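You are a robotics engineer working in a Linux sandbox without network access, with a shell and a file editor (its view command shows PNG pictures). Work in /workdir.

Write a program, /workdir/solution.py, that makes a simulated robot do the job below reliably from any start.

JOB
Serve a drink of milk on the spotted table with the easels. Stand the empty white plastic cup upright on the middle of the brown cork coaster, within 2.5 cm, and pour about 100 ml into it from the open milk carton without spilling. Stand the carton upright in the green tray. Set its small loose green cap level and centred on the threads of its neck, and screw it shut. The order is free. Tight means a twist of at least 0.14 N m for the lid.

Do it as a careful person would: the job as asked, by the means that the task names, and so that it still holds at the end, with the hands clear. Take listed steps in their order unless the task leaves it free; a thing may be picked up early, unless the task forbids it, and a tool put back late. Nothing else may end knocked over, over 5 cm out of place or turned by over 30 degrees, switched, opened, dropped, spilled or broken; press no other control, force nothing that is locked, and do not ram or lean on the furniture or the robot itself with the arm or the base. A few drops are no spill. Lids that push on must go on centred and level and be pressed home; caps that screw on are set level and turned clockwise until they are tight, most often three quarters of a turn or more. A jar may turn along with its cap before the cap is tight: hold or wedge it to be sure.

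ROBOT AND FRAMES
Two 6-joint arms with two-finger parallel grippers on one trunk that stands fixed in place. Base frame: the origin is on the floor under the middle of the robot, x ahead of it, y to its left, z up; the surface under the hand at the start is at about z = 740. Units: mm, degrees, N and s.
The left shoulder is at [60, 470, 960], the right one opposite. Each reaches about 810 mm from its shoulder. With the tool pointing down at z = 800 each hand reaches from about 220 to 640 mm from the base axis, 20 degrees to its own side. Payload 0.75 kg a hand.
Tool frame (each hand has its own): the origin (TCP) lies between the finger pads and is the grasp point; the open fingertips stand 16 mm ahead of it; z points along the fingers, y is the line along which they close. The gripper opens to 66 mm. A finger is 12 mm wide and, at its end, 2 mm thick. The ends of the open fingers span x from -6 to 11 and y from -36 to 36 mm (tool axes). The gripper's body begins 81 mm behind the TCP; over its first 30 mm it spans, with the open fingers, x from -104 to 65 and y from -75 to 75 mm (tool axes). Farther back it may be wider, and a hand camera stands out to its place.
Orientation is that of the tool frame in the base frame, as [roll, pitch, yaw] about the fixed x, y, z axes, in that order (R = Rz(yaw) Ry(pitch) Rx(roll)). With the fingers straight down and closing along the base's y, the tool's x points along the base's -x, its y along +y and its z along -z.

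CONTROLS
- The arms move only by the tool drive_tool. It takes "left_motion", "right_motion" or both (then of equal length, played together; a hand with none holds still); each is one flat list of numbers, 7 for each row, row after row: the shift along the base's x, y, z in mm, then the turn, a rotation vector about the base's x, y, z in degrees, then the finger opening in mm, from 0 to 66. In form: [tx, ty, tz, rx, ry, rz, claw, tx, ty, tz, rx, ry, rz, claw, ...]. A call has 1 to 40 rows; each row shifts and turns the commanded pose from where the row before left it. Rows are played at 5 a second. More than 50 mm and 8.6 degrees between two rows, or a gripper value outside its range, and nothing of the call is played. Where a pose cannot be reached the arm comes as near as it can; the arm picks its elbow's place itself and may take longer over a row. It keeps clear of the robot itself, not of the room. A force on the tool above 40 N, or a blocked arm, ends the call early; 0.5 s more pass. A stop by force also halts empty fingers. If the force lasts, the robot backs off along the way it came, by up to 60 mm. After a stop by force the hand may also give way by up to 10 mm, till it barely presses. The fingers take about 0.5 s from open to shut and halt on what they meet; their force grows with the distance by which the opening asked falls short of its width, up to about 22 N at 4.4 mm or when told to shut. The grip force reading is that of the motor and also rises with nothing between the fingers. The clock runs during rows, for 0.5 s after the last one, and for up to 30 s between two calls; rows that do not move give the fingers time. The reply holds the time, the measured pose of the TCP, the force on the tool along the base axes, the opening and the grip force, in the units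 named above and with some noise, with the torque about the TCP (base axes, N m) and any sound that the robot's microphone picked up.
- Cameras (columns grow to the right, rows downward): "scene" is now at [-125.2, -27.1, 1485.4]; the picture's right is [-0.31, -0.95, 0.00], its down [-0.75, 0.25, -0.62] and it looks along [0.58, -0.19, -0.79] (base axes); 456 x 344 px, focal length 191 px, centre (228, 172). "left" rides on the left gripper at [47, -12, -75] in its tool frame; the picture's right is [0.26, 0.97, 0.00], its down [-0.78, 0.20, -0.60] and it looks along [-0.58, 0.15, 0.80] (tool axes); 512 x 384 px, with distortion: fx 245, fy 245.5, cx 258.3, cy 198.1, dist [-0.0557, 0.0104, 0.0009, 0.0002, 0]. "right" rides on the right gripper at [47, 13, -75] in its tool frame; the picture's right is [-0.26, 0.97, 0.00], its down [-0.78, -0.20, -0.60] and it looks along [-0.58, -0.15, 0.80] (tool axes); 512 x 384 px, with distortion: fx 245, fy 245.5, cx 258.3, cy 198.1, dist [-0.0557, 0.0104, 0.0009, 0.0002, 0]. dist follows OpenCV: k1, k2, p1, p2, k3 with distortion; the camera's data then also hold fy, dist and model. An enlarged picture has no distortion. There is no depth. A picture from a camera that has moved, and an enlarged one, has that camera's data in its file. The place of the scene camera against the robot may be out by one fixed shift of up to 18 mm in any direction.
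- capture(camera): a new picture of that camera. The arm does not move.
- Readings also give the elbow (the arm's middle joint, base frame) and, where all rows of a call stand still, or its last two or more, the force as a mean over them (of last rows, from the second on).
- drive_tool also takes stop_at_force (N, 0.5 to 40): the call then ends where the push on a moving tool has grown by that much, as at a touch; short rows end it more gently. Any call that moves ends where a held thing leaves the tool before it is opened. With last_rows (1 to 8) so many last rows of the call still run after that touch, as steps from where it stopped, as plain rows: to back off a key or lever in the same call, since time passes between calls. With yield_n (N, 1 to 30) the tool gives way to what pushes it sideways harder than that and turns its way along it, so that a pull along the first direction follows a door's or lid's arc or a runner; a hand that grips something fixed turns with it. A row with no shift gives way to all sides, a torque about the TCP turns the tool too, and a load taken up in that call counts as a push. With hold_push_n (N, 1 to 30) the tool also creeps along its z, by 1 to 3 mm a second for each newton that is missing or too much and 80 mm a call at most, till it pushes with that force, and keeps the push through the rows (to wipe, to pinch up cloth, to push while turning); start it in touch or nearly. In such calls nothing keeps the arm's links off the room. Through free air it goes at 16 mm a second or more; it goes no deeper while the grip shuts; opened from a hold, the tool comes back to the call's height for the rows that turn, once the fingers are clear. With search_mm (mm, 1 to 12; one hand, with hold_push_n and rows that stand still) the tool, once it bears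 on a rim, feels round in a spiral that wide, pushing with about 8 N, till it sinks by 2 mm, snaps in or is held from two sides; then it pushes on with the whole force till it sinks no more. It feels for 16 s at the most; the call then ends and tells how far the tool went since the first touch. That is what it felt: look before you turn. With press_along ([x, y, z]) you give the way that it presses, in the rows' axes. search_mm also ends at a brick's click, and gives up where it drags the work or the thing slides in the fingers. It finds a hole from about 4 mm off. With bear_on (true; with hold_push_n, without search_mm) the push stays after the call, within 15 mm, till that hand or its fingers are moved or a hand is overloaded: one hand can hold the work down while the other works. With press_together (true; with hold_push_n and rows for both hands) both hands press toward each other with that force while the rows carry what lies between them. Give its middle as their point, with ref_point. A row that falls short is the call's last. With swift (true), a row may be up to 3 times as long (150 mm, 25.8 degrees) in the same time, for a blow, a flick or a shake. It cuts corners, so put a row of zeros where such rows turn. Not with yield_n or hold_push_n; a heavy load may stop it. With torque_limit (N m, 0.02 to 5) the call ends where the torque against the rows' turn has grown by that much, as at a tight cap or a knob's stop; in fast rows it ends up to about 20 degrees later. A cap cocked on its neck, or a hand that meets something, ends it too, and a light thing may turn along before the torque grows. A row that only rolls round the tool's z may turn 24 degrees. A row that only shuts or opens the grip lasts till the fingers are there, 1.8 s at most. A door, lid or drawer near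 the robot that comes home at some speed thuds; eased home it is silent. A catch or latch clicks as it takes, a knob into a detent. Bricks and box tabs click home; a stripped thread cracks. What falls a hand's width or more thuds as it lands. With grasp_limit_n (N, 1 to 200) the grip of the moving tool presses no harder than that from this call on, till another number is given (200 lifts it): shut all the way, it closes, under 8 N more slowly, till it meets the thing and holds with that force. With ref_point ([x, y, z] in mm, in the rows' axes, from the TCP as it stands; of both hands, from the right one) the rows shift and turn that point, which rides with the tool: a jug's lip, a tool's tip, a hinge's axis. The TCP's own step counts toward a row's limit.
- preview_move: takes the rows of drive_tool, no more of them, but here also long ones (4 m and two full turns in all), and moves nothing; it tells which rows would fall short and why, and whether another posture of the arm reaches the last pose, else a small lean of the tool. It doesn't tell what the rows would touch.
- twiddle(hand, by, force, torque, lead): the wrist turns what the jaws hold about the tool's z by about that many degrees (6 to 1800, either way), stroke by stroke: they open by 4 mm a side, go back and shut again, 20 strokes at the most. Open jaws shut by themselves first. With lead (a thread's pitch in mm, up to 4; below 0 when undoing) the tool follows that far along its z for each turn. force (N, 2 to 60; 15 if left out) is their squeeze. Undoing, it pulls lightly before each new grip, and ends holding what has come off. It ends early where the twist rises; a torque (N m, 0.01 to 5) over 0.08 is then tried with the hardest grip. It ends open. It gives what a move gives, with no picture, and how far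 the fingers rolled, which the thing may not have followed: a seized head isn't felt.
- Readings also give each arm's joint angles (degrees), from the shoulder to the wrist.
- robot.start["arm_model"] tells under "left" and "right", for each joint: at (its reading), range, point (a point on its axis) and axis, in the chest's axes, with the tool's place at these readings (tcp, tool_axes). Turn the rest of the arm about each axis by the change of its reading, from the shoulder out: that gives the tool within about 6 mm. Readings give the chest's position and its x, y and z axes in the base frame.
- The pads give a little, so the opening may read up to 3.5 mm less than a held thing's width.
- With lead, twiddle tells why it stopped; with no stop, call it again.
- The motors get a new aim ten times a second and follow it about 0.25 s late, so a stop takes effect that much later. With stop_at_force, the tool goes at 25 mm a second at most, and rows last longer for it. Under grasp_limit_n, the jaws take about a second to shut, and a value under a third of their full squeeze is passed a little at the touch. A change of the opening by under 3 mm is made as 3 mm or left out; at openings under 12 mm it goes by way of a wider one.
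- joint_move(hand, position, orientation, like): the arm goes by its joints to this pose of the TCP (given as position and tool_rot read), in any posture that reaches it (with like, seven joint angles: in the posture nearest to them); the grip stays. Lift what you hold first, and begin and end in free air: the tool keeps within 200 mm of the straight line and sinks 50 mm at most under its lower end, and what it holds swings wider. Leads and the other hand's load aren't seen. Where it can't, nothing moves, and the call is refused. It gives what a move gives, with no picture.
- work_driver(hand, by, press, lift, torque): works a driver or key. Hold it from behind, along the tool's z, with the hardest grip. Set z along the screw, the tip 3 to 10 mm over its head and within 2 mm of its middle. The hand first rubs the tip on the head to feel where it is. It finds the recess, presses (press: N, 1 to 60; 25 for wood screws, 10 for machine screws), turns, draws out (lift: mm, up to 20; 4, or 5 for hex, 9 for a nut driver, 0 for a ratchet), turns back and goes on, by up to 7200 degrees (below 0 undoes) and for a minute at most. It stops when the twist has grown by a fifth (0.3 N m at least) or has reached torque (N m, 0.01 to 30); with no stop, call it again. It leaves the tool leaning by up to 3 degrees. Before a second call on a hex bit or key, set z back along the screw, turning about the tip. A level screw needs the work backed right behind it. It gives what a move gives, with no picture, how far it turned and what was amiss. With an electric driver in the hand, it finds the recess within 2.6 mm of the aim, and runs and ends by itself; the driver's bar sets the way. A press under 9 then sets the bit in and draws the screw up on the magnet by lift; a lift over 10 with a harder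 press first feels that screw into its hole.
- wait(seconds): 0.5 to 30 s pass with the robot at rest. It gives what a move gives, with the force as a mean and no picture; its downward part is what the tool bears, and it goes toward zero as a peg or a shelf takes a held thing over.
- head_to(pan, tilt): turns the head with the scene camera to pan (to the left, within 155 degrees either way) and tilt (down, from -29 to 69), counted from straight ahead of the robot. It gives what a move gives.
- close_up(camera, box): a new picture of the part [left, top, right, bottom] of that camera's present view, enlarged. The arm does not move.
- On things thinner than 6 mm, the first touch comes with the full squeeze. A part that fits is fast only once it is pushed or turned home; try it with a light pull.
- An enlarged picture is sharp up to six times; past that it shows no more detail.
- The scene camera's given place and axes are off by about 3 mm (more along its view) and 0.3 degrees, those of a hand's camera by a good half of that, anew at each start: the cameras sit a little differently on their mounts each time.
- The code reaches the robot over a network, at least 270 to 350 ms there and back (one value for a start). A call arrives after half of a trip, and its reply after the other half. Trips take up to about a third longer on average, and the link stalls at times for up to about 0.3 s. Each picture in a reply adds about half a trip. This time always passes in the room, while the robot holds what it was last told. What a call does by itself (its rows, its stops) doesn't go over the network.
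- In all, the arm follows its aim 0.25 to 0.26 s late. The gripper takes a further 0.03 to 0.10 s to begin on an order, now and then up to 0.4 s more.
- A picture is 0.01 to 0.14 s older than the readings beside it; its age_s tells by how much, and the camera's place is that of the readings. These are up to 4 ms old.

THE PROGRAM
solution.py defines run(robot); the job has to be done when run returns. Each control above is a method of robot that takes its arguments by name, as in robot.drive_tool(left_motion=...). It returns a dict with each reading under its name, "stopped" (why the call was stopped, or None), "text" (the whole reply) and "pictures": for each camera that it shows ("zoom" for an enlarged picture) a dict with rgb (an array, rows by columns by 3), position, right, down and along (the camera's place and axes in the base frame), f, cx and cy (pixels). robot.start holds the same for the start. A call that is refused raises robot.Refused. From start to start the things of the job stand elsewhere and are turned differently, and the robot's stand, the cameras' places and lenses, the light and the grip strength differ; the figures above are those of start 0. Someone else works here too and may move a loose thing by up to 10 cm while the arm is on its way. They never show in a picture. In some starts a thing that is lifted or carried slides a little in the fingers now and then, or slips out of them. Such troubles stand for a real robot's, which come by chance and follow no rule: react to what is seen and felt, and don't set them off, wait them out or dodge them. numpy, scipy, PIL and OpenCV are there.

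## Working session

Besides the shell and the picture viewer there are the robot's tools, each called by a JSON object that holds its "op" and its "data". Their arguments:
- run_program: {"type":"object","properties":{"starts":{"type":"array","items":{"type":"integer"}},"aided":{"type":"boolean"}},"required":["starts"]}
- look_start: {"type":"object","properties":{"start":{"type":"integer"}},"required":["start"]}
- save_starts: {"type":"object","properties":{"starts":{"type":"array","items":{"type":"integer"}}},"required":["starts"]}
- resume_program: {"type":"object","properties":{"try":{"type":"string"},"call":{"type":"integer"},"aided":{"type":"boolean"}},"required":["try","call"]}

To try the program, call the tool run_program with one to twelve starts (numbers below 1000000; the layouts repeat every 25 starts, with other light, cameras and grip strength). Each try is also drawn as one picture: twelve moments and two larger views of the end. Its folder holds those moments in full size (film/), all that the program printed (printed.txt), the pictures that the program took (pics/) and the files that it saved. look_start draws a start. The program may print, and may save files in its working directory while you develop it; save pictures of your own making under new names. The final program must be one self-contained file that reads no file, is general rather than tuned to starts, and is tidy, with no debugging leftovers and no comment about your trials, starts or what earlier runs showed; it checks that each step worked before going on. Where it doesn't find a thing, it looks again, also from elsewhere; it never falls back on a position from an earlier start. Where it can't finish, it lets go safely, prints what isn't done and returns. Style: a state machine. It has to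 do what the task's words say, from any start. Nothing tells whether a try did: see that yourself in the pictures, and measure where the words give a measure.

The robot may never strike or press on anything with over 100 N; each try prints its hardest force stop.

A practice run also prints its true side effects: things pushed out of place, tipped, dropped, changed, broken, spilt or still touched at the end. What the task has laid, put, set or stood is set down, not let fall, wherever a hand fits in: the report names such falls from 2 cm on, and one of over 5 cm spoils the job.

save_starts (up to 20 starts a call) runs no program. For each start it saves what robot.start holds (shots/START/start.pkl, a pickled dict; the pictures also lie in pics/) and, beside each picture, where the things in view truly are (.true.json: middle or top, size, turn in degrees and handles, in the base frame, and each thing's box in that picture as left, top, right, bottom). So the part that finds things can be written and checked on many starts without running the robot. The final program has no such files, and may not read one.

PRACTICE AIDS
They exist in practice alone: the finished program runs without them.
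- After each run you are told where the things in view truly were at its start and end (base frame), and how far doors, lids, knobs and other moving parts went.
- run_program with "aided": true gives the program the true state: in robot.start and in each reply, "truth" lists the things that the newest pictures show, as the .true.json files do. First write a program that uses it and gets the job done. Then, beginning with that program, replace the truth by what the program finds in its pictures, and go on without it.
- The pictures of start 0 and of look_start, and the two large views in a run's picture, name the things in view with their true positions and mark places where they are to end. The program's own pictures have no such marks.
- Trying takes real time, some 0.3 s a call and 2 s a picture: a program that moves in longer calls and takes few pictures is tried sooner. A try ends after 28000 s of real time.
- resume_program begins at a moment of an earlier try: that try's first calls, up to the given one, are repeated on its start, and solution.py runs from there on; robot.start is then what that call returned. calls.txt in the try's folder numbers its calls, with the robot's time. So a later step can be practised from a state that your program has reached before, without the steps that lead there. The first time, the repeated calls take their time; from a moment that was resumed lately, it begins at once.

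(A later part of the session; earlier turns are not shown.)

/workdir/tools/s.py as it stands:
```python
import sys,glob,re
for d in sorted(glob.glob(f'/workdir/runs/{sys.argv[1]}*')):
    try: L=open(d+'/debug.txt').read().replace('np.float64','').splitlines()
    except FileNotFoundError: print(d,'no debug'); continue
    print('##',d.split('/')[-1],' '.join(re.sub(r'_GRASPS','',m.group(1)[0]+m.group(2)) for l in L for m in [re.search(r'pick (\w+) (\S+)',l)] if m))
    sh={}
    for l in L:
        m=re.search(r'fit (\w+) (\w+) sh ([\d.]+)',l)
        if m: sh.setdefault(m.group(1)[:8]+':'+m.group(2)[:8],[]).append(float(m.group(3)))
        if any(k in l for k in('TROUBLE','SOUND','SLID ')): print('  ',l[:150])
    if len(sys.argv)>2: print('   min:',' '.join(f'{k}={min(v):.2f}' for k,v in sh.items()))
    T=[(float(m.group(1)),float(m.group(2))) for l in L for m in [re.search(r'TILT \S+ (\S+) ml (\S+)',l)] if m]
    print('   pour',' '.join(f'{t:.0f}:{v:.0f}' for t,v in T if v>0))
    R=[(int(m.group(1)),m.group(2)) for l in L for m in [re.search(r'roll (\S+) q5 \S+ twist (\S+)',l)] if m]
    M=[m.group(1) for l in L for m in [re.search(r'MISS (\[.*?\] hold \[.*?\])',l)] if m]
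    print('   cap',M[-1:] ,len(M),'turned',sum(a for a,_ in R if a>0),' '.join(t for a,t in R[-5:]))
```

{"op": "run_program", "data": {"starts": [24,5,0,1,2,3,4,7], "aided": true}}

```text
start 24: the program ran to its end; ended at 677 s after 368 calls; force stops 0; side effects: none; picture: runs/044_start24/film.png
truly, at the start (base frame, mm): plastic cup middle [469.0, -243.0, 782.0], turned -14.0 degrees; cork coaster back middle [320.0, -200.0, 742.0], turned 178.0 degrees; long life milk carton middle [349.0, -96.0, 842.0], turned -73.0 degrees; finished tray top [290.0, 90.0, 744.0], turned -90.0 degrees; finished work tray middle [290.0, 90.0, 752.0], turned -90.0 degrees; near table easel board middle [523.0, 228.0, 909.0], turned to 56.2 degrees (shut 20.0, open 80.0); flower painting middle [490.0, 278.0, 885.0], turned -90.0 degrees; lid middle [250.0, 220.0, 745.0], turned 180.0 degrees; pencil sketch middle [355.0, -175.0, 740.0], its own corners [[346.0, 6.0, 740.0], [181.0, -123.0, 740.0], [364.0, -357.0, 741.0], [529.0, -227.0, 740.0]], 100% lying open; coloured pencil middle [228.0, -299.0, 744.0], turned -160.0 degrees; blank canvas middle [503.0, -532.0, 952.0], turned -90.0 degrees; far table easel board middle [493.0, -522.0, 909.0], turned to 56.2 degrees (shut 20.0, open 80.0)
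truly, at the end (base frame, mm): plastic cup middle [318.0, -211.0, 786.0], turned -63.0 degrees; cork coaster back middle [319.0, -193.0, 742.0], turned 178.0 degrees; long life milk carton middle [308.0, 90.0, 845.0], turned -121.0 degrees; finished tray top [290.0, 87.0, 744.0], turned -90.0 degrees; blank canvas middle [503.0, -532.0, 952.0], turned -90.0 degrees; far table easel board middle [493.0, -522.0, 909.0], turned to 56.2 degrees (shut 20.0, open 80.0); flower painting middle [490.0, 278.0, 885.0], turned -90.0 degrees; lid middle [308.0, 90.0, 945.0], turned 81.0 degrees; pencil sketch middle [315.0, -635.0, 740.0], its own corners [[415.0, -535.0, 740.0], [205.0, -546.0, 740.0], [215.0, -735.0, 740.0], [425.0, -725.0, 740.0]], 100% lying open; near table easel board middle [523.0, 228.0, 909.0], turned to 56.2 degrees (shut 20.0, open 80.0); coloured pencil middle [228.0, -299.0, 744.0], turned -160.0 degrees
truly, parts that move: near table easel board turns from 20 (shut) to 80 (open) degrees: 56.2 at the start, 56.2 to 56.2 on the way, 56.2 at the end; far table easel board turns from 20 (shut) to 80 (open) degrees: 56.2 at the start, 56.2 to 56.2 on the way, 56.2 at the end; far table easel stay turns from -45 (shut) to 60 (open) degrees: 0.2 at the start, 0.2 to 0.2 on the way, 0.2 at the end; near table easel stay turns from -45 (shut) to 60 (open) degrees: 0.2 at the start, 0.2 to 0.2 on the way, 0.2 at the end
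pour: the carton did not come up with the hand
pour h90 s75 m15
stand_carton: the tray has been moved
Done: 98 ml served, carton shut and in the tray.
calls 368 t 673.5 cpu 76

start 5: the program ran to its end; ended at 485 s after 286 calls; force stops 0; side effects: none; picture: runs/044_start5/film.png
truly, at the start (base frame, mm): plastic cup middle [478.0, -186.0, 782.0], turned -51.0 degrees; cork coaster back middle [253.0, -240.0, 742.0], turned -71.0 degrees; long life milk carton middle [324.0, -129.0, 842.0], turned 4.0 degrees; finished tray top [290.0, 40.0, 744.0], turned -90.0 degrees; finished work tray middle [290.0, 40.0, 752.0], turned -90.0 degrees; near table easel board middle [523.0, 178.0, 909.0], turned to 56.2 degrees (shut 20.0, open 80.0); flower painting middle [489.0, 228.0, 885.0], turned -90.0 degrees; lid middle [250.0, 170.0, 745.0], turned -180.0 degrees; blank canvas middle [504.0, -582.0, 952.0], turned -90.0 degrees; far table easel board middle [493.0, -572.0, 909.0], turned to 56.2 degrees (shut 20.0, open 80.0); near table easel stay middle [541.0, 178.0, 800.0], turned to 0.2 degrees (shut -45.0, open 60.0); pencil sketch middle [355.0, -225.0, 740.0], its own corners [[346.0, -43.0, 740.0], [181.0, -173.0, 740.0], [364.0, -407.0, 741.0], [529.0, -277.0, 740.0]], 100% lying open; coloured pencil middle [228.0, -349.0, 744.0], turned -160.0 degrees
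truly, at the end (base frame, mm): plastic cup middle [249.0, -240.0, 786.0], turned -12.0 degrees; cork coaster back middle [252.0, -240.0, 742.0], turned -73.0 degrees; long life milk carton middle [270.0, 25.0, 845.0], turned -75.0 degrees; blank canvas middle [504.0, -582.0, 952.0], turned -90.0 degrees; far table easel board middle [493.0, -572.0, 909.0], turned to 56.2 degrees (shut 20.0, open 80.0); flower painting middle [489.0, 228.0, 885.0], turned -90.0 degrees; pencil sketch middle [315.0, -685.0, 740.0], its own corners [[415.0, -585.0, 740.0], [205.0, -596.0, 740.0], [215.0, -785.0, 740.0], [425.0, -774.0, 740.0]], 100% lying open; lid middle [270.0, 25.0, 945.0], turned -32.0 degrees; coloured pencil middle [228.0, -349.0, 744.0], turned -160.0 degrees; near table easel board middle [523.0, 178.0, 909.0], turned to 56.2 degrees (shut 20.0, open 80.0)
truly, parts that move: near table easel board turns from 20 (shut) to 80 (open) degrees: 56.2 at the start, 56.2 to 56.2 on the way, 56.2 at the end; far table easel board turns from 20 (shut) to 80 (open) degrees: 56.2 at the start, 56.2 to 56.2 on the way, 56.2 at the end; near table easel stay turns from -45 (shut) to 60 (open) degrees: 0.2 at the start, 0.2 to 0.2 on the way, 0.2 at the end; far table easel stay turns from -45 (shut) to 60 (open) degrees: 0.2 at the start, 0.2 to 0.2 on the way, 0.2 at the end
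pour h180 s75 m25
Done: 97 ml served, carton shut and in the tray.
calls 286 t 482.9 cpu 54

start 0: the program ran to its end; ended at 454 s after 269 calls; force stops 0; side effects: none; picture: runs/044_start0/film.png
truly, at the start (base frame, mm): plastic cup middle [535.0, -242.0, 782.0], turned 17.0 degrees; cork coaster back middle [247.0, -226.0, 742.0], turned 144.0 degrees; long life milk carton middle [414.0, -154.0, 842.0], turned 52.0 degrees; finished tray top [340.0, 40.0, 744.0], turned -90.0 degrees; finished work tray middle [340.0, 40.0, 752.0], turned -90.0 degrees; lid middle [300.0, 170.0, 745.0], turned -180.0 degrees; near table easel board middle [573.0, 178.0, 909.0], turned to 56.2 degrees (shut 20.0, open 80.0); flower painting middle [539.0, 228.0, 885.0], turned -90.0 degrees; coloured pencil middle [278.0, -349.0, 744.0], turned -160.0 degrees; pencil sketch middle [405.0, -225.0, 740.0], its own corners [[396.0, -43.0, 740.0], [231.0, -173.0, 740.0], [414.0, -407.0, 741.0], [579.0, -277.0, 740.0]], 100% lying open; blank canvas middle [554.0, -582.0, 952.0], turned -90.0 degrees; far table easel board middle [543.0, -572.0, 909.0], turned to 56.2 degrees (shut 20.0, open 80.0)
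truly, at the end (base frame, mm): plastic cup middle [245.0, -225.0, 786.0], turned 11.0 degrees; cork coaster back middle [246.0, -227.0, 742.0], turned 143.0 degrees; long life milk carton middle [310.0, 27.0, 845.0], turned 75.0 degrees; blank canvas middle [553.0, -582.0, 952.0], turned -90.0 degrees; far table easel board middle [543.0, -572.0, 909.0], turned to 56.2 degrees (shut 20.0, open 80.0); pencil sketch middle [365.0, -685.0, 740.0], its own corners [[465.0, -585.0, 740.0], [255.0, -596.0, 740.0], [265.0, -785.0, 740.0], [475.0, -774.0, 740.0]], 100% lying open; lid middle [310.0, 27.0, 945.0], turned -155.0 degrees; coloured pencil middle [278.0, -349.0, 744.0], turned -160.0 degrees; flower painting middle [539.0, 228.0, 885.0], turned -90.0 degrees; near table easel board middle [573.0, 178.0, 909.0], turned to 56.2 degrees (shut 20.0, open 80.0)
truly, parts that move: near table easel board turns from 20 (shut) to 80 (open) degrees: 56.2 at the start, 56.2 to 56.2 on the way, 56.2 at the end; far table easel board turns from 20 (shut) to 80 (open) degrees: 56.2 at the start, 56.2 to 56.2 on the way, 56.2 at the end; far table easel stay turns from -45 (shut) to 60 (open) degrees: 0.2 at the start, 0.2 to 0.2 on the way, 0.2 at the end; near table easel stay turns from -45 (shut) to 60 (open) degrees: 0.2 at the start, 0.2 to 0.2 on the way, 0.2 at the end
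pour h180 s90 m23
Done: 93 ml served, carton shut and in the tray.
calls 269 t 451.4 cpu 45

start 1: the program ran to its end; ended at 586 s after 353 calls; force stops 0; side effects: long life carton is still touched; picture: runs/044_start1/film.png
truly, at the start (base frame, mm): plastic cup middle [508.0, -62.0, 782.0], turned -14.0 degrees; cork coaster back middle [399.0, -140.0, 742.0], turned -123.0 degrees; long life milk carton middle [326.0, -18.0, 842.0], turned -125.0 degrees; finished tray top [390.0, 140.0, 744.0], turned -90.0 degrees; near table easel board middle [623.0, 278.0, 909.0], turned to 56.2 degrees (shut 20.0, open 80.0); flower painting middle [589.0, 328.0, 885.0], turned -90.0 degrees; lid middle [350.0, 270.0, 745.0], turned -180.0 degrees; finished work tray middle [390.0, 140.0, 752.0], turned -90.0 degrees; coloured pencil middle [328.0, -249.0, 744.0], turned -160.0 degrees; pencil sketch middle [455.0, -125.0, 740.0], its own corners [[446.0, 57.0, 740.0], [281.0, -73.0, 740.0], [464.0, -307.0, 741.0], [629.0, -177.0, 740.0]], 100% lying open
truly, at the end (base frame, mm): plastic cup middle [401.0, -141.0, 786.0], turned -13.0 degrees; cork coaster back middle [399.0, -139.0, 742.0], turned -123.0 degrees; long life milk carton middle [403.0, 124.0, 845.0], turned -106.0 degrees; finished tray top [390.0, 140.0, 744.0], turned -90.0 degrees; finished work tray middle [390.0, 140.0, 752.0], turned -90.0 degrees; lid middle [351.0, 271.0, 745.0], turned 180.0 degrees; pencil sketch middle [455.0, -125.0, 740.0], its own corners [[446.0, 57.0, 740.0], [281.0, -73.0, 740.0], [464.0, -307.0, 741.0], [629.0, -177.0, 740.0]], 100% lying open; near table easel board middle [623.0, 278.0, 909.0], turned to 56.2 degrees (shut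 20.0, open 80.0); flower painting middle [589.0, 328.0, 885.0], turned -90.0 degrees; coloured pencil middle [328.0, -249.0, 744.0], turned -160.0 degrees
truly, parts that move: near table easel board turns from 20 (shut) to 80 (open) degrees: 56.2 at the start, 56.2 to 56.2 on the way, 56.2 at the end; far table easel board turns from 20 (shut) to 80 (open) degrees: 56.2 at the start, 56.2 to 56.2 on the way, 56.2 at the end
pour h250 s-90 m14
stand_carton: the carton does not stand as it should
seat_cap: cap and neck are not both to be seen
set_carton: no free way for the carton
set_carton: no free way for the carton
set_carton: no free way for the carton
set_carton: no free way for the carton
set_carton: no free way for the carton
set_carton: no free way for the carton
set_carton: no free way for the carton
the right hand could not be freed: no free way for the carton
Not done: the carton is not in the tray; the cap is not screwed on
calls 353 t 586.1 cpu 109

start 2: the program ran to its end; ended at 488 s after 291 calls; force stops 0; side effects: none; picture: runs/044_start2/film.png
truly, at the start (base frame, mm): plastic cup middle [406.0, -167.0, 782.0], turned -30.0 degrees; cork coaster back middle [261.0, -182.0, 742.0], turned 92.0 degrees; long life milk carton middle [323.0, -52.0, 842.0], turned -14.0 degrees; finished tray top [340.0, 90.0, 744.0], turned -90.0 degrees; near table easel board middle [573.0, 228.0, 909.0], turned to 56.2 degrees (shut 20.0, open 80.0); finished work tray middle [340.0, 90.0, 752.0], turned -90.0 degrees; flower painting middle [539.0, 278.0, 885.0], turned -90.0 degrees; pencil sketch middle [405.0, -175.0, 740.0], its own corners [[396.0, 7.0, 740.0], [231.0, -123.0, 740.0], [414.0, -357.0, 741.0], [579.0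, -227.0, 740.0]], 100% lying open; lid middle [300.0, 220.0, 745.0], turned -180.0 degrees; coloured pencil middle [278.0, -299.0, 744.0], turned -160.0 degrees; blank canvas middle [554.0, -532.0, 952.0], turned -90.0 degrees; far table easel board middle [543.0, -522.0, 909.0], turned to 56.2 degrees (shut 20.0, open 80.0)
truly, at the end (base frame, mm): plastic cup middle [265.0, -185.0, 786.0], turned -39.0 degrees; cork coaster back middle [262.0, -181.0, 742.0], turned 92.0 degrees; long life milk carton middle [359.0, 109.0, 845.0], turned 90.0 degrees; finished tray top [340.0, 90.0, 744.0], turned -90.0 degrees; blank canvas middle [553.0, -532.0, 952.0], turned -90.0 degrees; far table easel board middle [543.0, -522.0, 909.0], turned to 56.2 degrees (shut 20.0, open 80.0); lid middle [359.0, 109.0, 945.0], turned 173.0 degrees; pencil sketch middle [365.0, -635.0, 740.0], its own corners [[465.0, -535.0, 740.0], [255.0, -546.0, 740.0], [265.0, -735.0, 740.0], [475.0, -724.0, 740.0]], 100% lying open; flower painting middle [539.0, 278.0, 885.0], turned -90.0 degrees; coloured pencil middle [278.0, -299.0, 744.0], turned -160.0 degrees; near table easel board middle [573.0, 228.0, 909.0], turned to 56.2 degrees (shut 20.0, open 80.0)
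truly, parts that move: near table easel board turns from 20 (shut) to 80 (open) degrees: 56.2 at the start, 56.2 to 56.2 on the way, 56.2 at the end; far table easel board turns from 20 (shut) to 80 (open) degrees: 56.2 at the start, 56.2 to 56.2 on the way, 56.2 at the end; far table easel stay turns from -45 (shut) to 60 (open) degrees: 0.2 at the start, 0.2 to 0.2 on the way, 0.2 at the end; near table easel stay turns from -45 (shut) to 60 (open) degrees: 0.2 at the start, 0.2 to 0.2 on the way, 0.2 at the end
pour h190 s90 m22
Done: 98 ml served, carton shut and in the tray.
calls 291 t 484.8 cpu 43

start 3: the program ran to its end; ended at 471 s after 287 calls; force stops 0; side effects: none; picture: runs/044_start3/film.png
truly, at the start (base frame, mm): plastic cup middle [519.0, -115.0, 782.0], turned 115.0 degrees; cork coaster back middle [404.0, -236.0, 742.0], turned 168.0 degrees; long life milk carton middle [296.0, -140.0, 842.0], turned -45.0 degrees; finished tray top [336.0, 45.0, 744.0], turned 87.0 degrees; finished work tray middle [336.0, 45.0, 752.0], turned 87.0 degrees; coloured pencil middle [328.0, -349.0, 744.0], turned -160.0 degrees; lid middle [350.0, 170.0, 745.0], turned 180.0 degrees; pencil sketch middle [455.0, -225.0, 740.0], its own corners [[446.0, -44.0, 740.0], [281.0, -173.0, 740.0], [464.0, -407.0, 741.0], [629.0, -278.0, 740.0]], 100% lying open; flower painting middle [590.0, 228.0, 885.0], turned -90.0 degrees; near table easel board middle [623.0, 178.0, 909.0], turned to 56.2 degrees (shut 20.0, open 80.0); far table easel board middle [593.0, -572.0, 909.0], turned to 56.2 degrees (shut 20.0, open 80.0); blank canvas middle [603.0, -582.0, 952.0], turned -90.0 degrees
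truly, at the end (base frame, mm): plastic cup middle [406.0, -244.0, 786.0], turned 101.0 degrees; cork coaster back middle [399.0, -239.0, 742.0], turned 162.0 degrees; long life milk carton middle [318.0, 32.0, 845.0], turned -105.0 degrees; blank canvas middle [603.0, -582.0, 952.0], turned -90.0 degrees; far table easel board middle [593.0, -572.0, 909.0], turned to 56.2 degrees (shut 20.0, open 80.0); pencil sketch middle [415.0, -685.0, 740.0], its own corners [[515.0, -585.0, 740.0], [305.0, -596.0, 740.0], [315.0, -785.0, 740.0], [524.0, -775.0, 740.0]], 100% lying open; lid middle [318.0, 32.0, 945.0], turned -152.0 degrees; coloured pencil middle [328.0, -349.0, 744.0], turned -160.0 degrees; flower painting middle [590.0, 228.0, 885.0], turned -90.0 degrees
truly, parts that move: near table easel board turns from 20 (shut) to 80 (open) degrees: 56.2 at the start, 56.2 to 56.2 on the way, 56.2 at the end; far table easel board turns from 20 (shut) to 80 (open) degrees: 56.2 at the start, 56.2 to 56.2 on the way, 56.2 at the end; far table easel stay turns from -45 (shut) to 60 (open) degrees: 0.2 at the start, 0.2 to 0.2 on the way, 0.2 at the end
pour h90 s75 m25
Done: 98 ml served, carton shut and in the tray.
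calls 287 t 468.2 cpu 45

start 4: the program ran to its end; ended at 527 s after 292 calls; force stops 0; side effects: none; picture: runs/044_start4/film.png
truly, at the start (base frame, mm): plastic cup middle [526.0, -126.0, 782.0], turned -43.0 degrees; cork coaster back middle [415.0, -107.0, 742.0], turned -88.0 degrees; long life milk carton middle [384.0, 17.0, 842.0], turned 65.0 degrees; finished tray top [390.0, 190.0, 744.0], turned -90.0 degrees; finished work tray middle [390.0, 190.0, 752.0], turned -90.0 degrees; coloured pencil middle [328.0, -199.0, 744.0], turned -160.0 degrees; lid middle [350.0, 320.0, 745.0], turned -180.0 degrees; pencil sketch middle [455.0, -75.0, 740.0], its own corners [[446.0, 107.0, 740.0], [281.0, -23.0, 740.0], [464.0, -257.0, 741.0], [629.0, -127.0, 740.0]], 100% lying open; near table easel board middle [623.0, 328.0, 909.0], turned to 56.2 degrees (shut 20.0, open 80.0); flower painting middle [589.0, 378.0, 885.0], turned -90.0 degrees
truly, at the end (base frame, mm): plastic cup middle [419.0, -106.0, 786.0], turned 0.0 degrees; cork coaster back middle [416.0, -106.0, 742.0], turned -88.0 degrees; long life milk carton middle [358.0, 176.0, 845.0], turned 75.0 degrees; lid middle [358.0, 176.0, 945.0], turned -151.0 degrees; pencil sketch middle [415.0, -535.0, 740.0], its own corners [[515.0, -435.0, 740.0], [305.0, -446.0, 740.0], [315.0, -635.0, 740.0], [525.0, -624.0, 740.0]], 100% lying open; blank canvas middle [603.0, -432.0, 952.0], turned -90.0 degrees; far table easel board middle [593.0, -422.0, 909.0], turned to 56.2 degrees (shut 20.0, open 80.0); flower painting middle [589.0, 378.0, 885.0], turned -90.0 degrees; finished work tray middle [390.0, 189.0, 752.0], turned -90.0 degrees; near table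 easel board middle [623.0, 328.0, 909.0], turned to 56.2 degrees (shut 20.0, open 80.0); paint palette middle [400.0, -800.0, 745.0], turned -168.0 degrees
truly, parts that move: near table easel board turns from 20 (shut) to 80 (open) degrees: 56.2 at the start, 56.2 to 56.2 on the way, 56.2 at the end; far table easel board turns from 20 (shut) to 80 (open) degrees: 56.2 at the start, 56.2 to 56.2 on the way, 56.2 at the end; near table easel stay turns from -45 (shut) to 60 (open) degrees: 0.2 at the start, 0.2 to 0.2 on the way, 0.2 at the end
pour: the carton did not come up with the hand
pour h90 s75 m20
Done: 105 ml served, carton shut and in the tray.
calls 292 t 524.3 cpu 57

start 7: the program ran to its end; ended at 482 s after 278 calls; force stops 0; side effects: none; picture: runs/044_start7/film.png
truly, at the start (base frame, mm): plastic cup middle [435.0, -205.0, 782.0], turned 101.0 degrees; cork coaster back middle [316.0, -247.0, 742.0], turned 7.0 degrees; long life milk carton middle [301.0, -107.0, 842.0], turned 36.0 degrees; finished tray top [340.0, 40.0, 744.0], turned -90.0 degrees; finished work tray middle [340.0, 40.0, 752.0], turned -90.0 degrees; lid middle [300.0, 170.0, 745.0], turned -180.0 degrees; pencil sketch middle [405.0, -225.0, 740.0], its own corners [[396.0, -43.0, 740.0], [231.0, -173.0, 741.0], [414.0, -407.0, 741.0], [579.0, -277.0, 740.0]], 100% lying open; coloured pencil middle [278.0, -349.0, 744.0], turned -160.0 degrees; near table easel board middle [573.0, 178.0, 909.0], turned to 56.2 degrees (shut 20.0, open 80.0); flower painting middle [539.0, 228.0, 885.0], turned -90.0 degrees; blank canvas middle [554.0, -582.0, 952.0], turned -90.0 degrees; far table easel board middle [543.0, -572.0, 909.0],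 turned to 56.2 degrees (shut 20.0, open 80.0)
truly, at the end (base frame, mm): plastic cup middle [312.0, -248.0, 786.0], turned 98.0 degrees; cork coaster back middle [314.0, -247.0, 742.0], turned 8.0 degrees; long life milk carton middle [329.0, 29.0, 845.0], turned -75.0 degrees; blank canvas middle [553.0, -582.0, 952.0], turned -90.0 degrees; far table easel board middle [543.0, -572.0, 909.0], turned to 56.2 degrees (shut 20.0, open 80.0); pencil sketch middle [365.0, -685.0, 740.0], its own corners [[465.0, -585.0, 740.0], [255.0, -596.0, 740.0], [265.0, -785.0, 740.0], [475.0, -774.0, 740.0]], 100% lying open; coloured pencil middle [278.0, -349.0, 744.0], turned -160.0 degrees; lid middle [329.0, 29.0, 945.0], turned -153.0 degrees; flower painting middle [539.0, 228.0, 885.0], turned -90.0 degrees; near table easel board middle [573.0, 178.0, 909.0], turned to 56.2 degrees (shut 20.0, open 80.0)
truly, parts that move: near table easel board turns from 20 (shut) to 80 (open) degrees: 56.2 at the start, 56.2 to 56.2 on the way, 56.2 at the end; far table easel board turns from 20 (shut) to 80 (open) degrees: 56.2 at the start, 56.2 to 56.2 on the way, 56.2 at the end; far table easel stay turns from -45 (shut) to 60 (open) degrees: 0.2 at the start, 0.2 to 0.2 on the way, 0.2 at the end; near table easel stay turns from -45 (shut) to 60 (open) degrees: 0.2 at the start, 0.2 to 0.2 on the way, 0.2 at the end
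pour h70 s-60 m18
Done: 94 ml served, carton shut and in the tray.
calls 278 t 479.1 cpu 47
```

```bash
cd /workdir; python tools/s.py 044; awk '/== stand_carton/{f=1} f' runs/044_start1/debug.txt | cut -c1-200 | head -120
```

```text
## 044_start0 rTOP[1] rRIM[0] rSIDE[0] lCAP[0]
   [95 202]   LOAD carton slide 12.0 SLID tilt 65 [ 367.5 -228.8  886.7] ([364.0, -228.0, 882.0], 92.0, 65)
   [210 339]   LOAD carton slide 20.1 SLID tilt 66 [ 354.5 -223.3  884. ] ([346.0, -223.0, 888.0], 90.0, 66)
   [213 345]   LOAD carton slide 12.7 SLID tilt 0 [309.6  28.9 922.4] ([305.0, 27.0, 920.0], 75.0, 1)
   pour 96:9 97:22 98:40 98:61 98:74 98:85 98:91 84:94 84:93
   cap ['[ 0.  -0.2  4.8] hold [ 0.4 -0.  16.1]'] 3 turned 278 -0.03 0.15 0.21 0.25 0.43
## 044_start1 rRIM[0] rSIDE[1] rSIDE[1] lCAP[0] rSIDE[1]
   [64 147]   LOAD carton slide 19.0 SLID tilt 66 [438.7 -19.7 881. ] ([439.0, -32.0, 880.0], 159.0, 65)
   [67 150]   LOAD carton slide 19.0 SLID tilt 66 [439.2 -21.  880.6] ([440.0, -32.0, 879.0], 159.0, 65)
   [70 158]   LOAD carton slide 19.0 SLID tilt 0 [322.8 -10.3 861.9] ([326.0, -24.0, 859.0], -125.0, 0)
   [108 234]   LOAD carton slide 8.6 SLID tilt 66 [438.  -29.  881.6] ([437.0, -41.0, 880.0], 159.0, 66)
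   [205 356]   LOAD cap slide 2.3 SLID tilt 1 [ 371.1  351.2 1022.5] ([371.0, 339.0, 1025.0], 115.0, 1)
   [209 360]   LOAD carton slide 8.5 SLID tilt 65 [437.  -34.5 883.7] ([437.0, -46.0, 883.0], 159.0, 65)
   [212 369]   LOAD carton slide 8.5 SLID tilt 1 [391.6 136.3 920.2] ([402.0, 120.0, 925.0], -106.0, 2)
   [219 385] !! TROUBLE the carton does not stand as it should
   [248 435]   LOAD cap slide 2.3 SLID tilt 1 [ 371.3  350.7 1022.5] ([371.0, 338.0, 1025.0], 115.0, 1)
   [250 441]   LOAD cap slide 2.3 SLID tilt 1 [395.1 136.8 963.3] ([395.0, 125.0, 966.0], 115.0, 0)
   [252 441] !! TROUBLE cap and neck are not both to be seen
   [261 451]   LOAD cap slide 2.3 SLID tilt 1 [394.9 136.9 963.5] ([395.0, 125.0, 966.0], 115.0, 0)
   [263 457]   LOAD cap slide 2.3 SLID tilt 0 [ 371.9  351.  1023.2] ([372.0, 339.0, 1026.0], 115.0, 1)
   [264 457] !! TROUBLE no free way for the carton
   [273 470]   LOAD cap slide 2.3 SLID tilt 1 [ 372.   351.4 1023.1] ([372.0, 339.0, 1025.0], 115.0, 1)
   [275 473]   LOAD cap slide 2.3 SLID tilt 0 [ 371.5  352.8 1017.8] ([372.0, 340.0, 1020.0], 115.0, 1)
   [276 473] !! TROUBLE no free way for the carton
   [285 486]   LOAD cap slide 2.3 SLID tilt 0 [ 372.4  352.1 1019.6] ([372.0, 340.0, 1022.0], 115.0, 0)
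   [287 488]   LOAD cap slide 2.3 SLID tilt 1 [ 372.2  352.  1022.7] ([372.0, 340.0, 1025.0], 115.0, 1)
   [288 488] !! TROUBLE no free way for the carton
   [297 500]   LOAD cap slide 2.3 SLID tilt 1 [ 371.7  351.9 1023. ] ([372.0, 339.0, 1025.0], 115.0, 1)
   [299 503]   LOAD cap slide 2.3 SLID tilt 0 [ 371.4  351.  1019.3] ([371.0, 339.0, 1022.0], 115.0, 0)
   [300 503] !! TROUBLE no free way for the carton
   [309 516]   LOAD cap slide 2.3 SLID tilt 0 [ 371.4  350.4 1020.1] ([371.0, 338.0, 1022.0], 115.0, 0)
   [311 518]   LOAD cap slide 2.3 SLID tilt 0 [ 371.   350.9 1020.8] ([371.0, 339.0, 1023.0], 115.0, 0)
   [312 518] !! TROUBLE no free way for the carton
   [321 531]   LOAD cap slide 2.3 SLID tilt 1 [ 372.   350.4 1022. ] ([372.0, 338.0, 1024.0], 115.0, 1)
   [323 533]   LOAD cap slide 2.3 SLID tilt 0 [ 371.5  351.3 1019.4] ([371.0, 339.0, 1022.0], 115.0, 0)
   [324 533] !! TROUBLE no free way for the carton
   [333 546]   LOAD cap slide 2.3 SLID tilt 0 [ 371.6  350.7 1020.7] ([372.0, 338.0, 1023.0], 115.0, 0)
   [335 548]   LOAD cap slide 2.3 SLID tilt 0 [ 371.7  351.7 1021.5] ([372.0, 339.0, 1024.0], 115.0, 1)
   [336 548] !! TROUBLE no free way for the carton
   [343 556] !! TROUBLE no free way for the carton
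   [345 563]   LOAD cap slide 2.3 SLID tilt 0 [ 371.5  351.9 1022. ] ([372.0, 340.0, 1024.0], 115.0, 1)
   pour 88:18 89:19
   cap [] 0 turned 0 
## 044_start2 rTOP[1] rRIM[0] rSIDE[1] lCAP[0]
   pour 96:8 97:25 98:40 98:58 98:70 99:82 99:93 84:98 85:98
   cap ['[ 0.2 -0.6  3. ] hold [-1.1  0.3 22.4]'] 3 turned 331 0.08 0.09 0.14 0.26 0.27
## 044_start24 rTOP[5] rRIM[2] rSIDE[1] rSIDE[1] lCAP[0]
   [95 203]   LOAD carton slide 19.6 SLID tilt 4 [296.4  77.8 932.5] ([306.0, 67.0, 938.0], -105.0, 1)
   [101 220] !! TROUBLE the carton did not come up with the hand
   [252 474] !! TROUBLE the tray has been moved
   pour 94:11 95:15 98:64 99:98 84:97 84:98
   cap ['[-0.5  0.1  5.5] hold [-1.   0.1 20.8]'] 9 turned 271 -0.04 0.05 0.14 0.27 0.3
## 044_start3 rTOP[1] rRIM[0] rSIDE[0] lCAP[0]
   [223 346]   LOAD cap slide 2.5 SLID tilt 0 [ 316.9  254.9 1019.2] ([319.0, 245.0, 1021.0], 115.0, 0)
   [237 373]   LOAD cap slide 2.5 SLID tilt 0 [ 316.4  254.4 1019.1] ([318.0, 245.0, 1021.0], 115.0, 0)
   pour 99:44 99:53 100:69 100:76 100:81 101:93 101:102 87:97 88:98
   cap ['[0.  0.9 4.5] hold [ 0.3  0.  16.9]'] 3 turned 269 0.12 0.01 0.17 0.24 0.27
## 044_start4 lTOP[4] rRIM[4] rSIDE[0] rSIDE[0] lCAP[0]
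   [88 187]   LOAD carton slide 38.3 SLID tilt 1 [303.2  39.8 847.2] ([315.0, 36.0, 843.0], 76.0, 0)
   [93 199] !! TROUBLE the carton did not come up with the hand
   [232 411]   LOAD carton slide 10.4 SLID tilt 2 [349.  180.1 888.9] ([359.0, 178.0, 886.0], 75.0, 2)
   pour 94:24 96:61 97:80 98:98 83:103 83:105
   cap ['[-0.8  2.   5.7] hold [-0.5 -1.4 17.9]'] 3 turned 271 0.06 0.01 0.09 0.26 0.31
## 044_start5 rTOP[0] rRIM[4] rSIDE[0] lCAP[0]
   pour 98:12 98:26 99:40 100:58 100:68 101:79 101:86 102:90 102:99 88:95 88:97
   cap ['[-0.3 -0.3  4.5] hold [-0.   0.1 18. ]'] 3 turned 271 0.01 -0.02 0.13 0.27 0.3
## 044_start7 rTOP[0] rRIM[4] rSIDE[0] lCAP[0]
   pour 97:7 98:30 98:42 99:55 100:69 100:85 100:93 86:90 86:88 100:102 86:95 86:94
   cap ['[-0.5 -0.6  5.2] hold [ 0.1  0.1 17. ]'] 3 turned 271 -0.06 0.11 0.13 0.27 0.33
[201 347] == stand_carton cpu 56
[201 347]   carry merit 22  [array([350.3, 281. , 779.5]), array([360.7, 315.7, 906. ]), array([ 371.1,  350.4, 1032.5])] q [ 34.   25.7 119.7  -0.1  34.4 113.3] burden 8.1
[202 349]   go l [350.3 281.  779.5] gap [-2.1  0.9 -1.3  0.1  0.1 -0.1] calls 1 open 26.2 F [ 4.5 -2.6 -4.6]
[203 349]   sight left True [-0.1  0.   0.2  0.   0.  -0. ]
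[203 349]   fit CAP g sh 0.95 d [ 1.1 -0.2 -0.5  0.  -0.   0. ] mid [352.3 281.  768.5] 80 0 true ([353.0, 268.0, 769.0], 180.0, 0)
[203 349]   LOAD cap slide -0.0  tilt 0 [351.2 281.2 769. ] ([353.0, 268.0, 769.0], 180.0, 0)
[204 356]   go l [ 371.1  350.4 1032.5] gap [ 0.8 -1.4 -2.9  0.2  0.5 -0.4] calls 1 open 26.2 F [-1.7  2.   0.2]
[205 356]   sight left True [-0.7 -1.1  1.4  0.  -0.2 -0.3]
[205 356]   fit CAP g sh 0.89 d [ 0.8 -0.9 -2.3 -0.   0.  -0. ] mid [ 371.1  351.2 1022.5] 15 1 true ([371.0, 339.0, 1025.0], 115.0, 1)
[205 356]   LEARN [ 0.5 -1.1 -2.3] [-0. -0. -0.]
[205 356]   LOAD cap slide 2.3 SLID tilt 1 [ 371.1  351.2 1022.5] ([371.0, 339.0, 1025.0], 115.0, 1)
[205 356]   in_sight tray 0.95
[206 356]   fit TRAY confirm sh 0.73 d [ 0.1  0.  -0.  -0.   0.   0. ] mid [391.7 151.9 752.5] 0 0 true ([390.0, 140.0, 752.0], -90.0, 0)
[206 356]   carry merit 19  [array([428.1, -34.3, 884.2]), array([409. ,  48.4, 900.9]), array([390. , 131.2, 917.5])] q [ 69.2  48.5  86.7  83.7 -74.3  21.4] burden 11.6
[207 360]   go r [428.1 -34.3 884.2] gap [-1.3  0.8 -0.1  0.  -0.   0.2] calls 1 open 60.3 F [ 0.5 -1.8 -6.3]
[208 360]   fit CARTON_BODY loadsta sh 0.36 d [ 0.  -0.  -0.1 -0.  -0.  -0. ] mid [437.  -34.6 883.7] -20 65 true ([437.0, -46.0, 883.0], 159.0, 65)
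[209 360]   fit CARTON g sh 0.71 d [-0.7 -0.1 -0.6  0.   0.2 -0.3] mid [436.  -34.5 883.2] -20 65 true ([437.0, -46.0, 883.0], 159.0, 65)
[209 360]   LOAD carton slide 8.5 SLID tilt 65 [437.  -34.5 883.7] ([437.0, -46.0, 883.0], 159.0, 65)
[210 369]   go r [390.  131.2 917.5] gap [-0.1  0.6 -6.2  0.1  0.9 -0.6] calls 1 open 60.3 F [ 1.7  2.5 -4.3]
[211 369]   fit CARTON_BODY loadsta sh 0.33 d [-0.3 -0.4 -0.  -0.2  0.1 -0. ] mid [391.5 136.3 920.2] 76 1 true ([402.0, 120.0, 925.0], -106.0, 2)
[212 369]   fit CARTON g sh 0.22 d [ 0.3 -0.6  2.7  0.2  0.  -0.1] mid [392.  135.5 922.9] 75 1 true ([402.0, 120.0, 925.0], -106.0, 2)
[212 369]   fit CARTON g sh 0.12 d [-0.2  2.9  2.  -0.2  0.  -0.1] mid [391.5 139.7 916.2] 75 1 true ([402.0, 120.0, 925.0], -106.0, 2)
[212 369]   fit CARTON g sh 0.05 d [ 1.1 -2.6  3.2  0.3  0.1 -0.1] mid [393.  133.2 910.4] 75 1 true ([402.0, 120.0, 925.0], -106.0, 2)
[212 369]   fit CARTON g sh 0.10 d [-0.3 -1.4 -4.   0.2 -0.  -0. ] mid [391.5 134.6 896.2] 75 1 true ([402.0, 120.0, 925.0], -106.0, 2)
[212 369]   fit CARTON g sh 0.10 d [-0.4  0.4 -1.9 -0.  -0.   0. ] mid [391.5 136.8 889.3] 76 1 true ([402.0, 120.0, 925.0], -106.0, 2)
[212 369]   LOAD carton slide 8.5 SLID tilt 1 [391.6 136.3 920.2] ([402.0, 120.0, 925.0], -106.0, 2)
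[212 369]   in_sight tray 0.69
[213 369]   fit TRAY confirm sh 0.90 d [-0.1 -0.  -0.   0.  -0.  -0. ] mid [391.6 151.8 752.5] 0 0 true ([390.0, 140.0, 752.0], -90.0, 0)
[214 375]   go r [390.  131.2 858.5] gap [ 0.8 -1.3 -3.  -0.1  0.1 -0.1] calls 1 open 60.3 F [-0.4 -0.9 -3.2]
[215 377]   go r [389.1 132.5 844.5] gap [-1.5 -0.6 -4.8 -0.5  0.4 -0. ] calls 1 open 60.3 F [-5.9 -7.7  3.8]
[216 379]   relax [-0.4 -0.2 -0.7 -0.1 -0.   0.1]
[216 379]   set [ 1.2  2.6 -0.9] ([401.0, 123.0, 849.0], -106.0, 2)
[217 379]   fit CARTON confirm sh 0.24 d [-0.3 -1.5  0.   0.  -0.  -0.8] mid [392.6 137.9 845.8] 74 0 true ([401.0, 123.0, 849.0], -106.0, 2)
[218 379]    TRUTH MOVED long life milk carton [401.0, 123.0, 849.0] -> [403.0, 124.0, 845.0] -107.0 0
[218 381]   grip r (66,) 65.9 0.1 moved [ 0.2 -0.2 -0.1]
[219 385]   go r [374.   72.6 862. ] gap [ 0.5  1.4  2.6  0.1 -0.3  0.2] calls 1 open 65.9 F [-1.1 -1.9 -2.8]
[219 385] !! TROUBLE the carton does not stand as it should
[219 385] == recover cpu 59
[221 387] == survey cpu 59
[223 393]   jump r [ 43.6  26.9 101.5 -33.2 -16.4   4.1] -> [ 43.   26.1 101.8 -34.4 -14.9   4.2]
[224 394]   jump r [ 43.1  26.9 101.5 -35.6 -15.    6.5] -> [ 24.3   9.3 105.3 -27.1  16.3  -7.7]
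[227 402]   fit CARTON confirm sh 0.31 d [ 0.3  0.   0.   0.  -0.  -1.5] mid [393.2 139.4 845.8] 74 0 true ([403.0, 124.0, 845.0], -107.0, 0)
[229 402]   search carton (array([406.6, 137.9, 740. ]), np.float64(0.95))
[230 402]   fit CARTON confirm sh 0.89 d [-4.1 -1.2  0.   0.  -0.   0. ] mid [402.4 136.6 845.8] 74 0 true ([403.0, 124.0, 845.0], -107.0, 0)
[231 402]   fit CUP confirm sh 0.88 d [ 1.7  2.   0.  -0.   0.   3.1] mid [ 400.6 -129.1  785.5] 96 0 true ([401.0, -141.0, 786.0], -13.0, 0)
[231 402]   in_sight tray 0.82
[232 402]   fit TRAY confirm sh 0.57 d [-0.   1.6 -0.   0.  -0.   0.1] mid [391.6 153.4 752.5] 0 0 true ([390.0, 140.0, 752.0], -90.0, 0)
[232 402]   in_sight coaster 0.77
[233 402]   fit COASTER confirm sh 0.94 d [ 1.5  1.8  0.  -0.  -0.  -0.3] mid [ 398.  -128.2  742. ] 57 0 true ([399.0, -139.0, 742.0], -123.0, 0)
[233 402] == take_carton cpu 61
[233 402]   pick right SIDE_GRASPS[1] yaw 74 merit 21 [  55.1   52.1   79.7  142.    29.4 -151.3]
[235 414]   sight right False [-0.8 -0.   0.3  0.1  0.1  0.1]
[236 414]   fit CARTON confirm sh 0.94 d [ 0.  0.  0.  0. -0. -0.] mid [402.4 136.7 845.8] 74 0 true ([403.0, 124.0, 845.0], -107.0, 0)
[238 418]   sight right False [-0.5  0.2  0.3  0.1  0.1  0.1]
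[238 418]   fit CARTON_BODY aim sh 0.59 d [-4.9  3.2 -4.  -0.   0.   0.4] mid [397.5 139.8 841.8] 74 0 true ([403.0, 124.0, 845.0], -107.0, 0)
[241 424]   go r [378.4  73.5 852. ] gap [-0.4 -0.4  0.4  0.  -0.1 -0.1] calls 3 open 65.9 F [ 0.8  0.6 -1.7]
[242 424]   sight right False [-0.8  0.1  0.4  0.   0.1  0. ]
[242 424]   fit CARTON_BODY aim sh 0.85 d [-1.5 -1.2 -0.7  0.   0.   1.6] mid [396.  138.6 841. ] 75 0 true ([403.0, 124.0, 845.0], -107.0, 0)
[243 428]   go r [384.2  92.8 846. ] gap [ 0.7 -0.6 -1.2 -0.1 -0.3 -0.1] calls 1 open 65.9 F [ 1.3  3.7 -1.9]
[244 428]   sight right False [-0.8  0.2  0.1  0.1  0.1  0. ]
[244 428]   fit CARTON_BODY aim sh 0.68 d [-0.7 -1.5 -0.8  0.   0.  -0.5] mid [395.4 137.2 840.2] 75 0 true ([403.0, 124.0, 845.0], -107.0, 0)
[245 432]   go r [393.6 130.4 835.5] gap [-0.9  0.4 -1.6  0.  -0.1 -0.2] calls 1 open 65.9 F [-1.   0.8  0.5]
[246 433]   grip r (0, 200) 60.5 28.3 moved [ 0.7 -0.   0.4]
[246 433] == seat_cap cpu 63
[246 433]   carry merit 17  [array([ 370. ,  350.2, 1036.8]), array([ 382. ,  243.4, 1009.3]), array([394. , 136.6, 981.8])] q [22.2 -4.1 99.1  0.1 84.  37. ] burden 6.6
[247 435]   go l [ 370.   350.2 1036.8] gap [ 0.3 -0.1 -0.  -0.1 -0.1  0. ] calls 1 open 26.2 F [-5.5  2.7 -5.3]
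[248 435]   sight left True [-0.1 -0.1 -0.   0.   0.  -0. ]
[248 435]   fit CAP g sh 0.93 d [ 0.1 -0.   0.1 -0.   0.  -0. ] mid [ 371.3  350.6 1022.6] 15 1 true ([371.0, 338.0, 1025.0], 115.0, 1)
[248 435]   LOAD cap slide 2.3 SLID tilt 1 [ 371.3  350.7 1022.5] ([371.0, 338.0, 1025.0], 115.0, 1)
[249 441]   go l [394.  136.6 981.8] gap [ 0.2  0.3  2.6 -0.2 -0.3 -0.2] calls 1 open 26.2 F [ 6.4 -6.3  2.9]
[250 441]   sight left True [ 0.  -0.1 -1.6  0.2  0.1 -0.1]
[250 441]   fit CAP g sh 0.56 d [ 0.  -0.4  1.  -0.  -0.  -0. ] mid [395.1 136.5 964.3] 15 1 true ([395.0, 125.0, 966.0], 115.0, 0)
[250 441]   fit CAP g sh 0.57 d [ 2.3 -0.3  2.7  0.  -0.  -0. ] mid [397.3 136.6 960. ] 15 1 true ([395.0, 125.0, 966.0], 115.0, 0)
[250 441]   fit CAP g sh 0.42 d [ 4.4  0.5  6.5  0.  -0.  -0. ] mid [399.4 137.4 956.8] 15 1 true ([395.0, 125.0, 966.0], 115.0, 0)
[250 441]   fit CAP g sh 0.30 d [ 5.8  2.4  2.7 -0.   0.   0. ] mid [400.8 139.4 946. ] 15 1 true ([395.0, 125.0, 966.0], 115.0, 0)
[250 441]   fit CAP g sh 0.12 d [-4.1 -0.9 -1.6 -0.  -0.  -0. ] mid [390.8 136.1 932.7] 15 1 true ([395.0, 125.0, 966.0], 115.0, 0)
[250 441]   LOAD cap slide 2.3 SLID tilt 1 [395.1 136.8 963.3] ([395.0, 125.0, 966.0], 115.0, 0)
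[251 441]   sight left True [-0.1 -0.  -0.   0.   0.  -0. ]
[252 441]   fit CAP measure_cap sh 0.66 d [-0.6 -0.3  2.2  0.  -0.  -0. ] mid [394.5 136.5 965.5] 15 1 true ([395.0, 125.0, 966.0], 115.0, 0)
[252 441]   fit CARTON measure_cap sh 0.29 d [ 1.1  2.1  7.7  0.8 -0.1 -2.2] mid [396.2 137.8 847.9] 73 1 true ([403.0, 124.0, 845.0], -107.0, 0)
[252 441] !! TROUBLE cap and neck are not both to be seen
[252 441] == recover cpu 64
[254 446] == survey cpu 64
[254 446]   in_sight cup 0.0
[256 446]   search cup (array([ 358.2, -130. ,  740. ]), np.float64(0.47))
[257 446]   fit CUP confirm sh 0.37 d [-1.3  0.4 -0.   0.  -0.   0.2] mid [ 356.9 -129.5  785.5] 0 0 true ([401.0, -141.0, 786.0], -13.0, 0)
[257 446]   in_sight tray 0.61
[258 446]   fit TRAY confirm sh 0.67 d [-0.1 -1.8 -0.  -0.   0.  -0.1] mid [391.6 151.7 752.5] 0 0 true ([390.0, 140.0, 752.0], -90.0, 0)
[258 446]   in_sight coaster 0.74
[259 446]   fit COASTER confirm sh 0.92 d [-0.  -0.1  0.  -0.  -0.   0.1] mid [ 398.  -128.3  742. ] 57 0 true ([399.0, -139.0, 742.0], -123.0, 0)
[259 446] == stand_carton cpu 65
[259 446]   carry merit 15  [array([393.7, 136.5, 977.5]), array([ 381.9,  243.8, 1006.1]), array([ 370.2,  351.1, 1034.8])] q [45.1 25.7 69.4  0.2 85.2 60. ] burden 10.5
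[260 451]   go l [393.7 136.5 977.5] gap [ 0.1 -0.  -0.2 -0.  -0.   0. ] calls 1 open 26.2 F [ 4.7 -3.   1. ]
[261 451]   sight left True [ 0.1 -0.2  0.1 -0.  -0.   0. ]
[261 451]   fit CAP g sh 0.55 d [-0.  -0.4  1.2 -0.  -0.  -0. ] mid [394.9 136.5 964.7] 15 1 true ([395.0, 125.0, 966.0], 115.0, 0)
[261 451]   fit CAP g sh 0.63 d [ 2.2 -0.2  2.6 -0.  -0.  -0. ] mid [397.1 136.7 960.1] 15 1 true ([395.0, 125.0, 966.0], 115.0, 0)
[261 451]   LOAD cap slide 2.3 SLID tilt 1 [394.9 136.9 963.5] ([395.0, 125.0, 966.0], 115.0, 0)
[262 457]   go l [ 370.2  351.1 1034.8] gap [ 0.   0.5 -1.3  0.   0.2  0.1] calls 1 open 26.2 F [ 2.8 -2.5  1.3]
[263 457]   sight left True [ 0.3 -0.1  1.4 -0.  -0.3 -0. ]
[263 457]   fit CAP g sh 0.91 d [ 0.1 -0.   0.  -0.  -0.  -0. ] mid [ 372.   351.  1023.2] 15 0 true ([372.0, 339.0, 1026.0], 115.0, 1)
[263 457]   LOAD cap slide 2.3 SLID tilt 0 [ 371.9  351.  1023.2] ([372.0, 339.0, 1026.0], 115.0, 1)
[263 457]   in_sight tray 0.6
[264 457]   fit TRAY confirm sh 0.68 d [-0.1 -0.1 -0.  -0.  -0.   0. ] mid [391.5 151.5 752.5] 0 0 true ([390.0, 140.0, 752.0], -90.0, 0)
[264 457] == set_carton cpu 69
[264 457] !! TROUBLE no free way for the carton
[264 457] == recover cpu 71
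[266 465] == survey cpu 71
[266 465]   in_sight cup 0.0
[268 465]   search cup (array([ 357.8, -129.9,  740. ]), np.float64(0.45))
[269 465]   fit CUP confirm sh 0.37 d [-0.9  0.4  0.   0.  -0.   0.2] mid [ 356.9 -129.5  785.5] 0 0 true ([401.0, -141.0, 786.0], -13.0, 0)
[269 465]   in_sight tray 0.6
[270 465]   fit TRAY confirm sh 0.70 d [-0. -0. -0. -0.  0. -0.] mid [391.5 151.5 752.5] 0 0 true ([390.0, 140.0, 752.0], -90.0, 0)
[270 465]   in_sight coaster 0.74
[271 465]   fit COASTER confirm sh 0.92 d [-0. -0.  0. -0. -0. -0.] mid [ 398.  -128.3  742. ] 57 0 true ([399.0, -139.0, 742.0], -123.0, 0)
[271 465] == stand_carton cpu 72
[271 465]   carry merit 25  [array([ 370.7,  351. , 1037. ]), array([ 370.4,  351. , 1035.9]), array([ 370.1,  351. , 1034.8])] q [21.8 -3.7 98.6  0.2 84.4 36.4] burden 6.6
[272 470]   go l [ 370.7  351.  1037. ] gap [-0.1 -0.1 -0.  -0.   0.  -0. ] calls 1 open 26.2 F [-2.7  0.3 -1.5]
[273 470]   sight left True [-0.4 -0.2  0.4  0.  -0.1 -0. ]
[273 470]   fit CAP g sh 0.93 d [ 0.1 -0.1  0.1 -0.  -0.  -0. ] mid [ 372.1  351.3 1023.1] 15 1 true ([372.0, 339.0, 1025.0], 115.0, 1)
[273 470]   LOAD cap slide 2.3 SLID tilt 1 [ 372.   351.4 1023.1] ([372.0, 339.0, 1025.0], 115.0, 1)
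```

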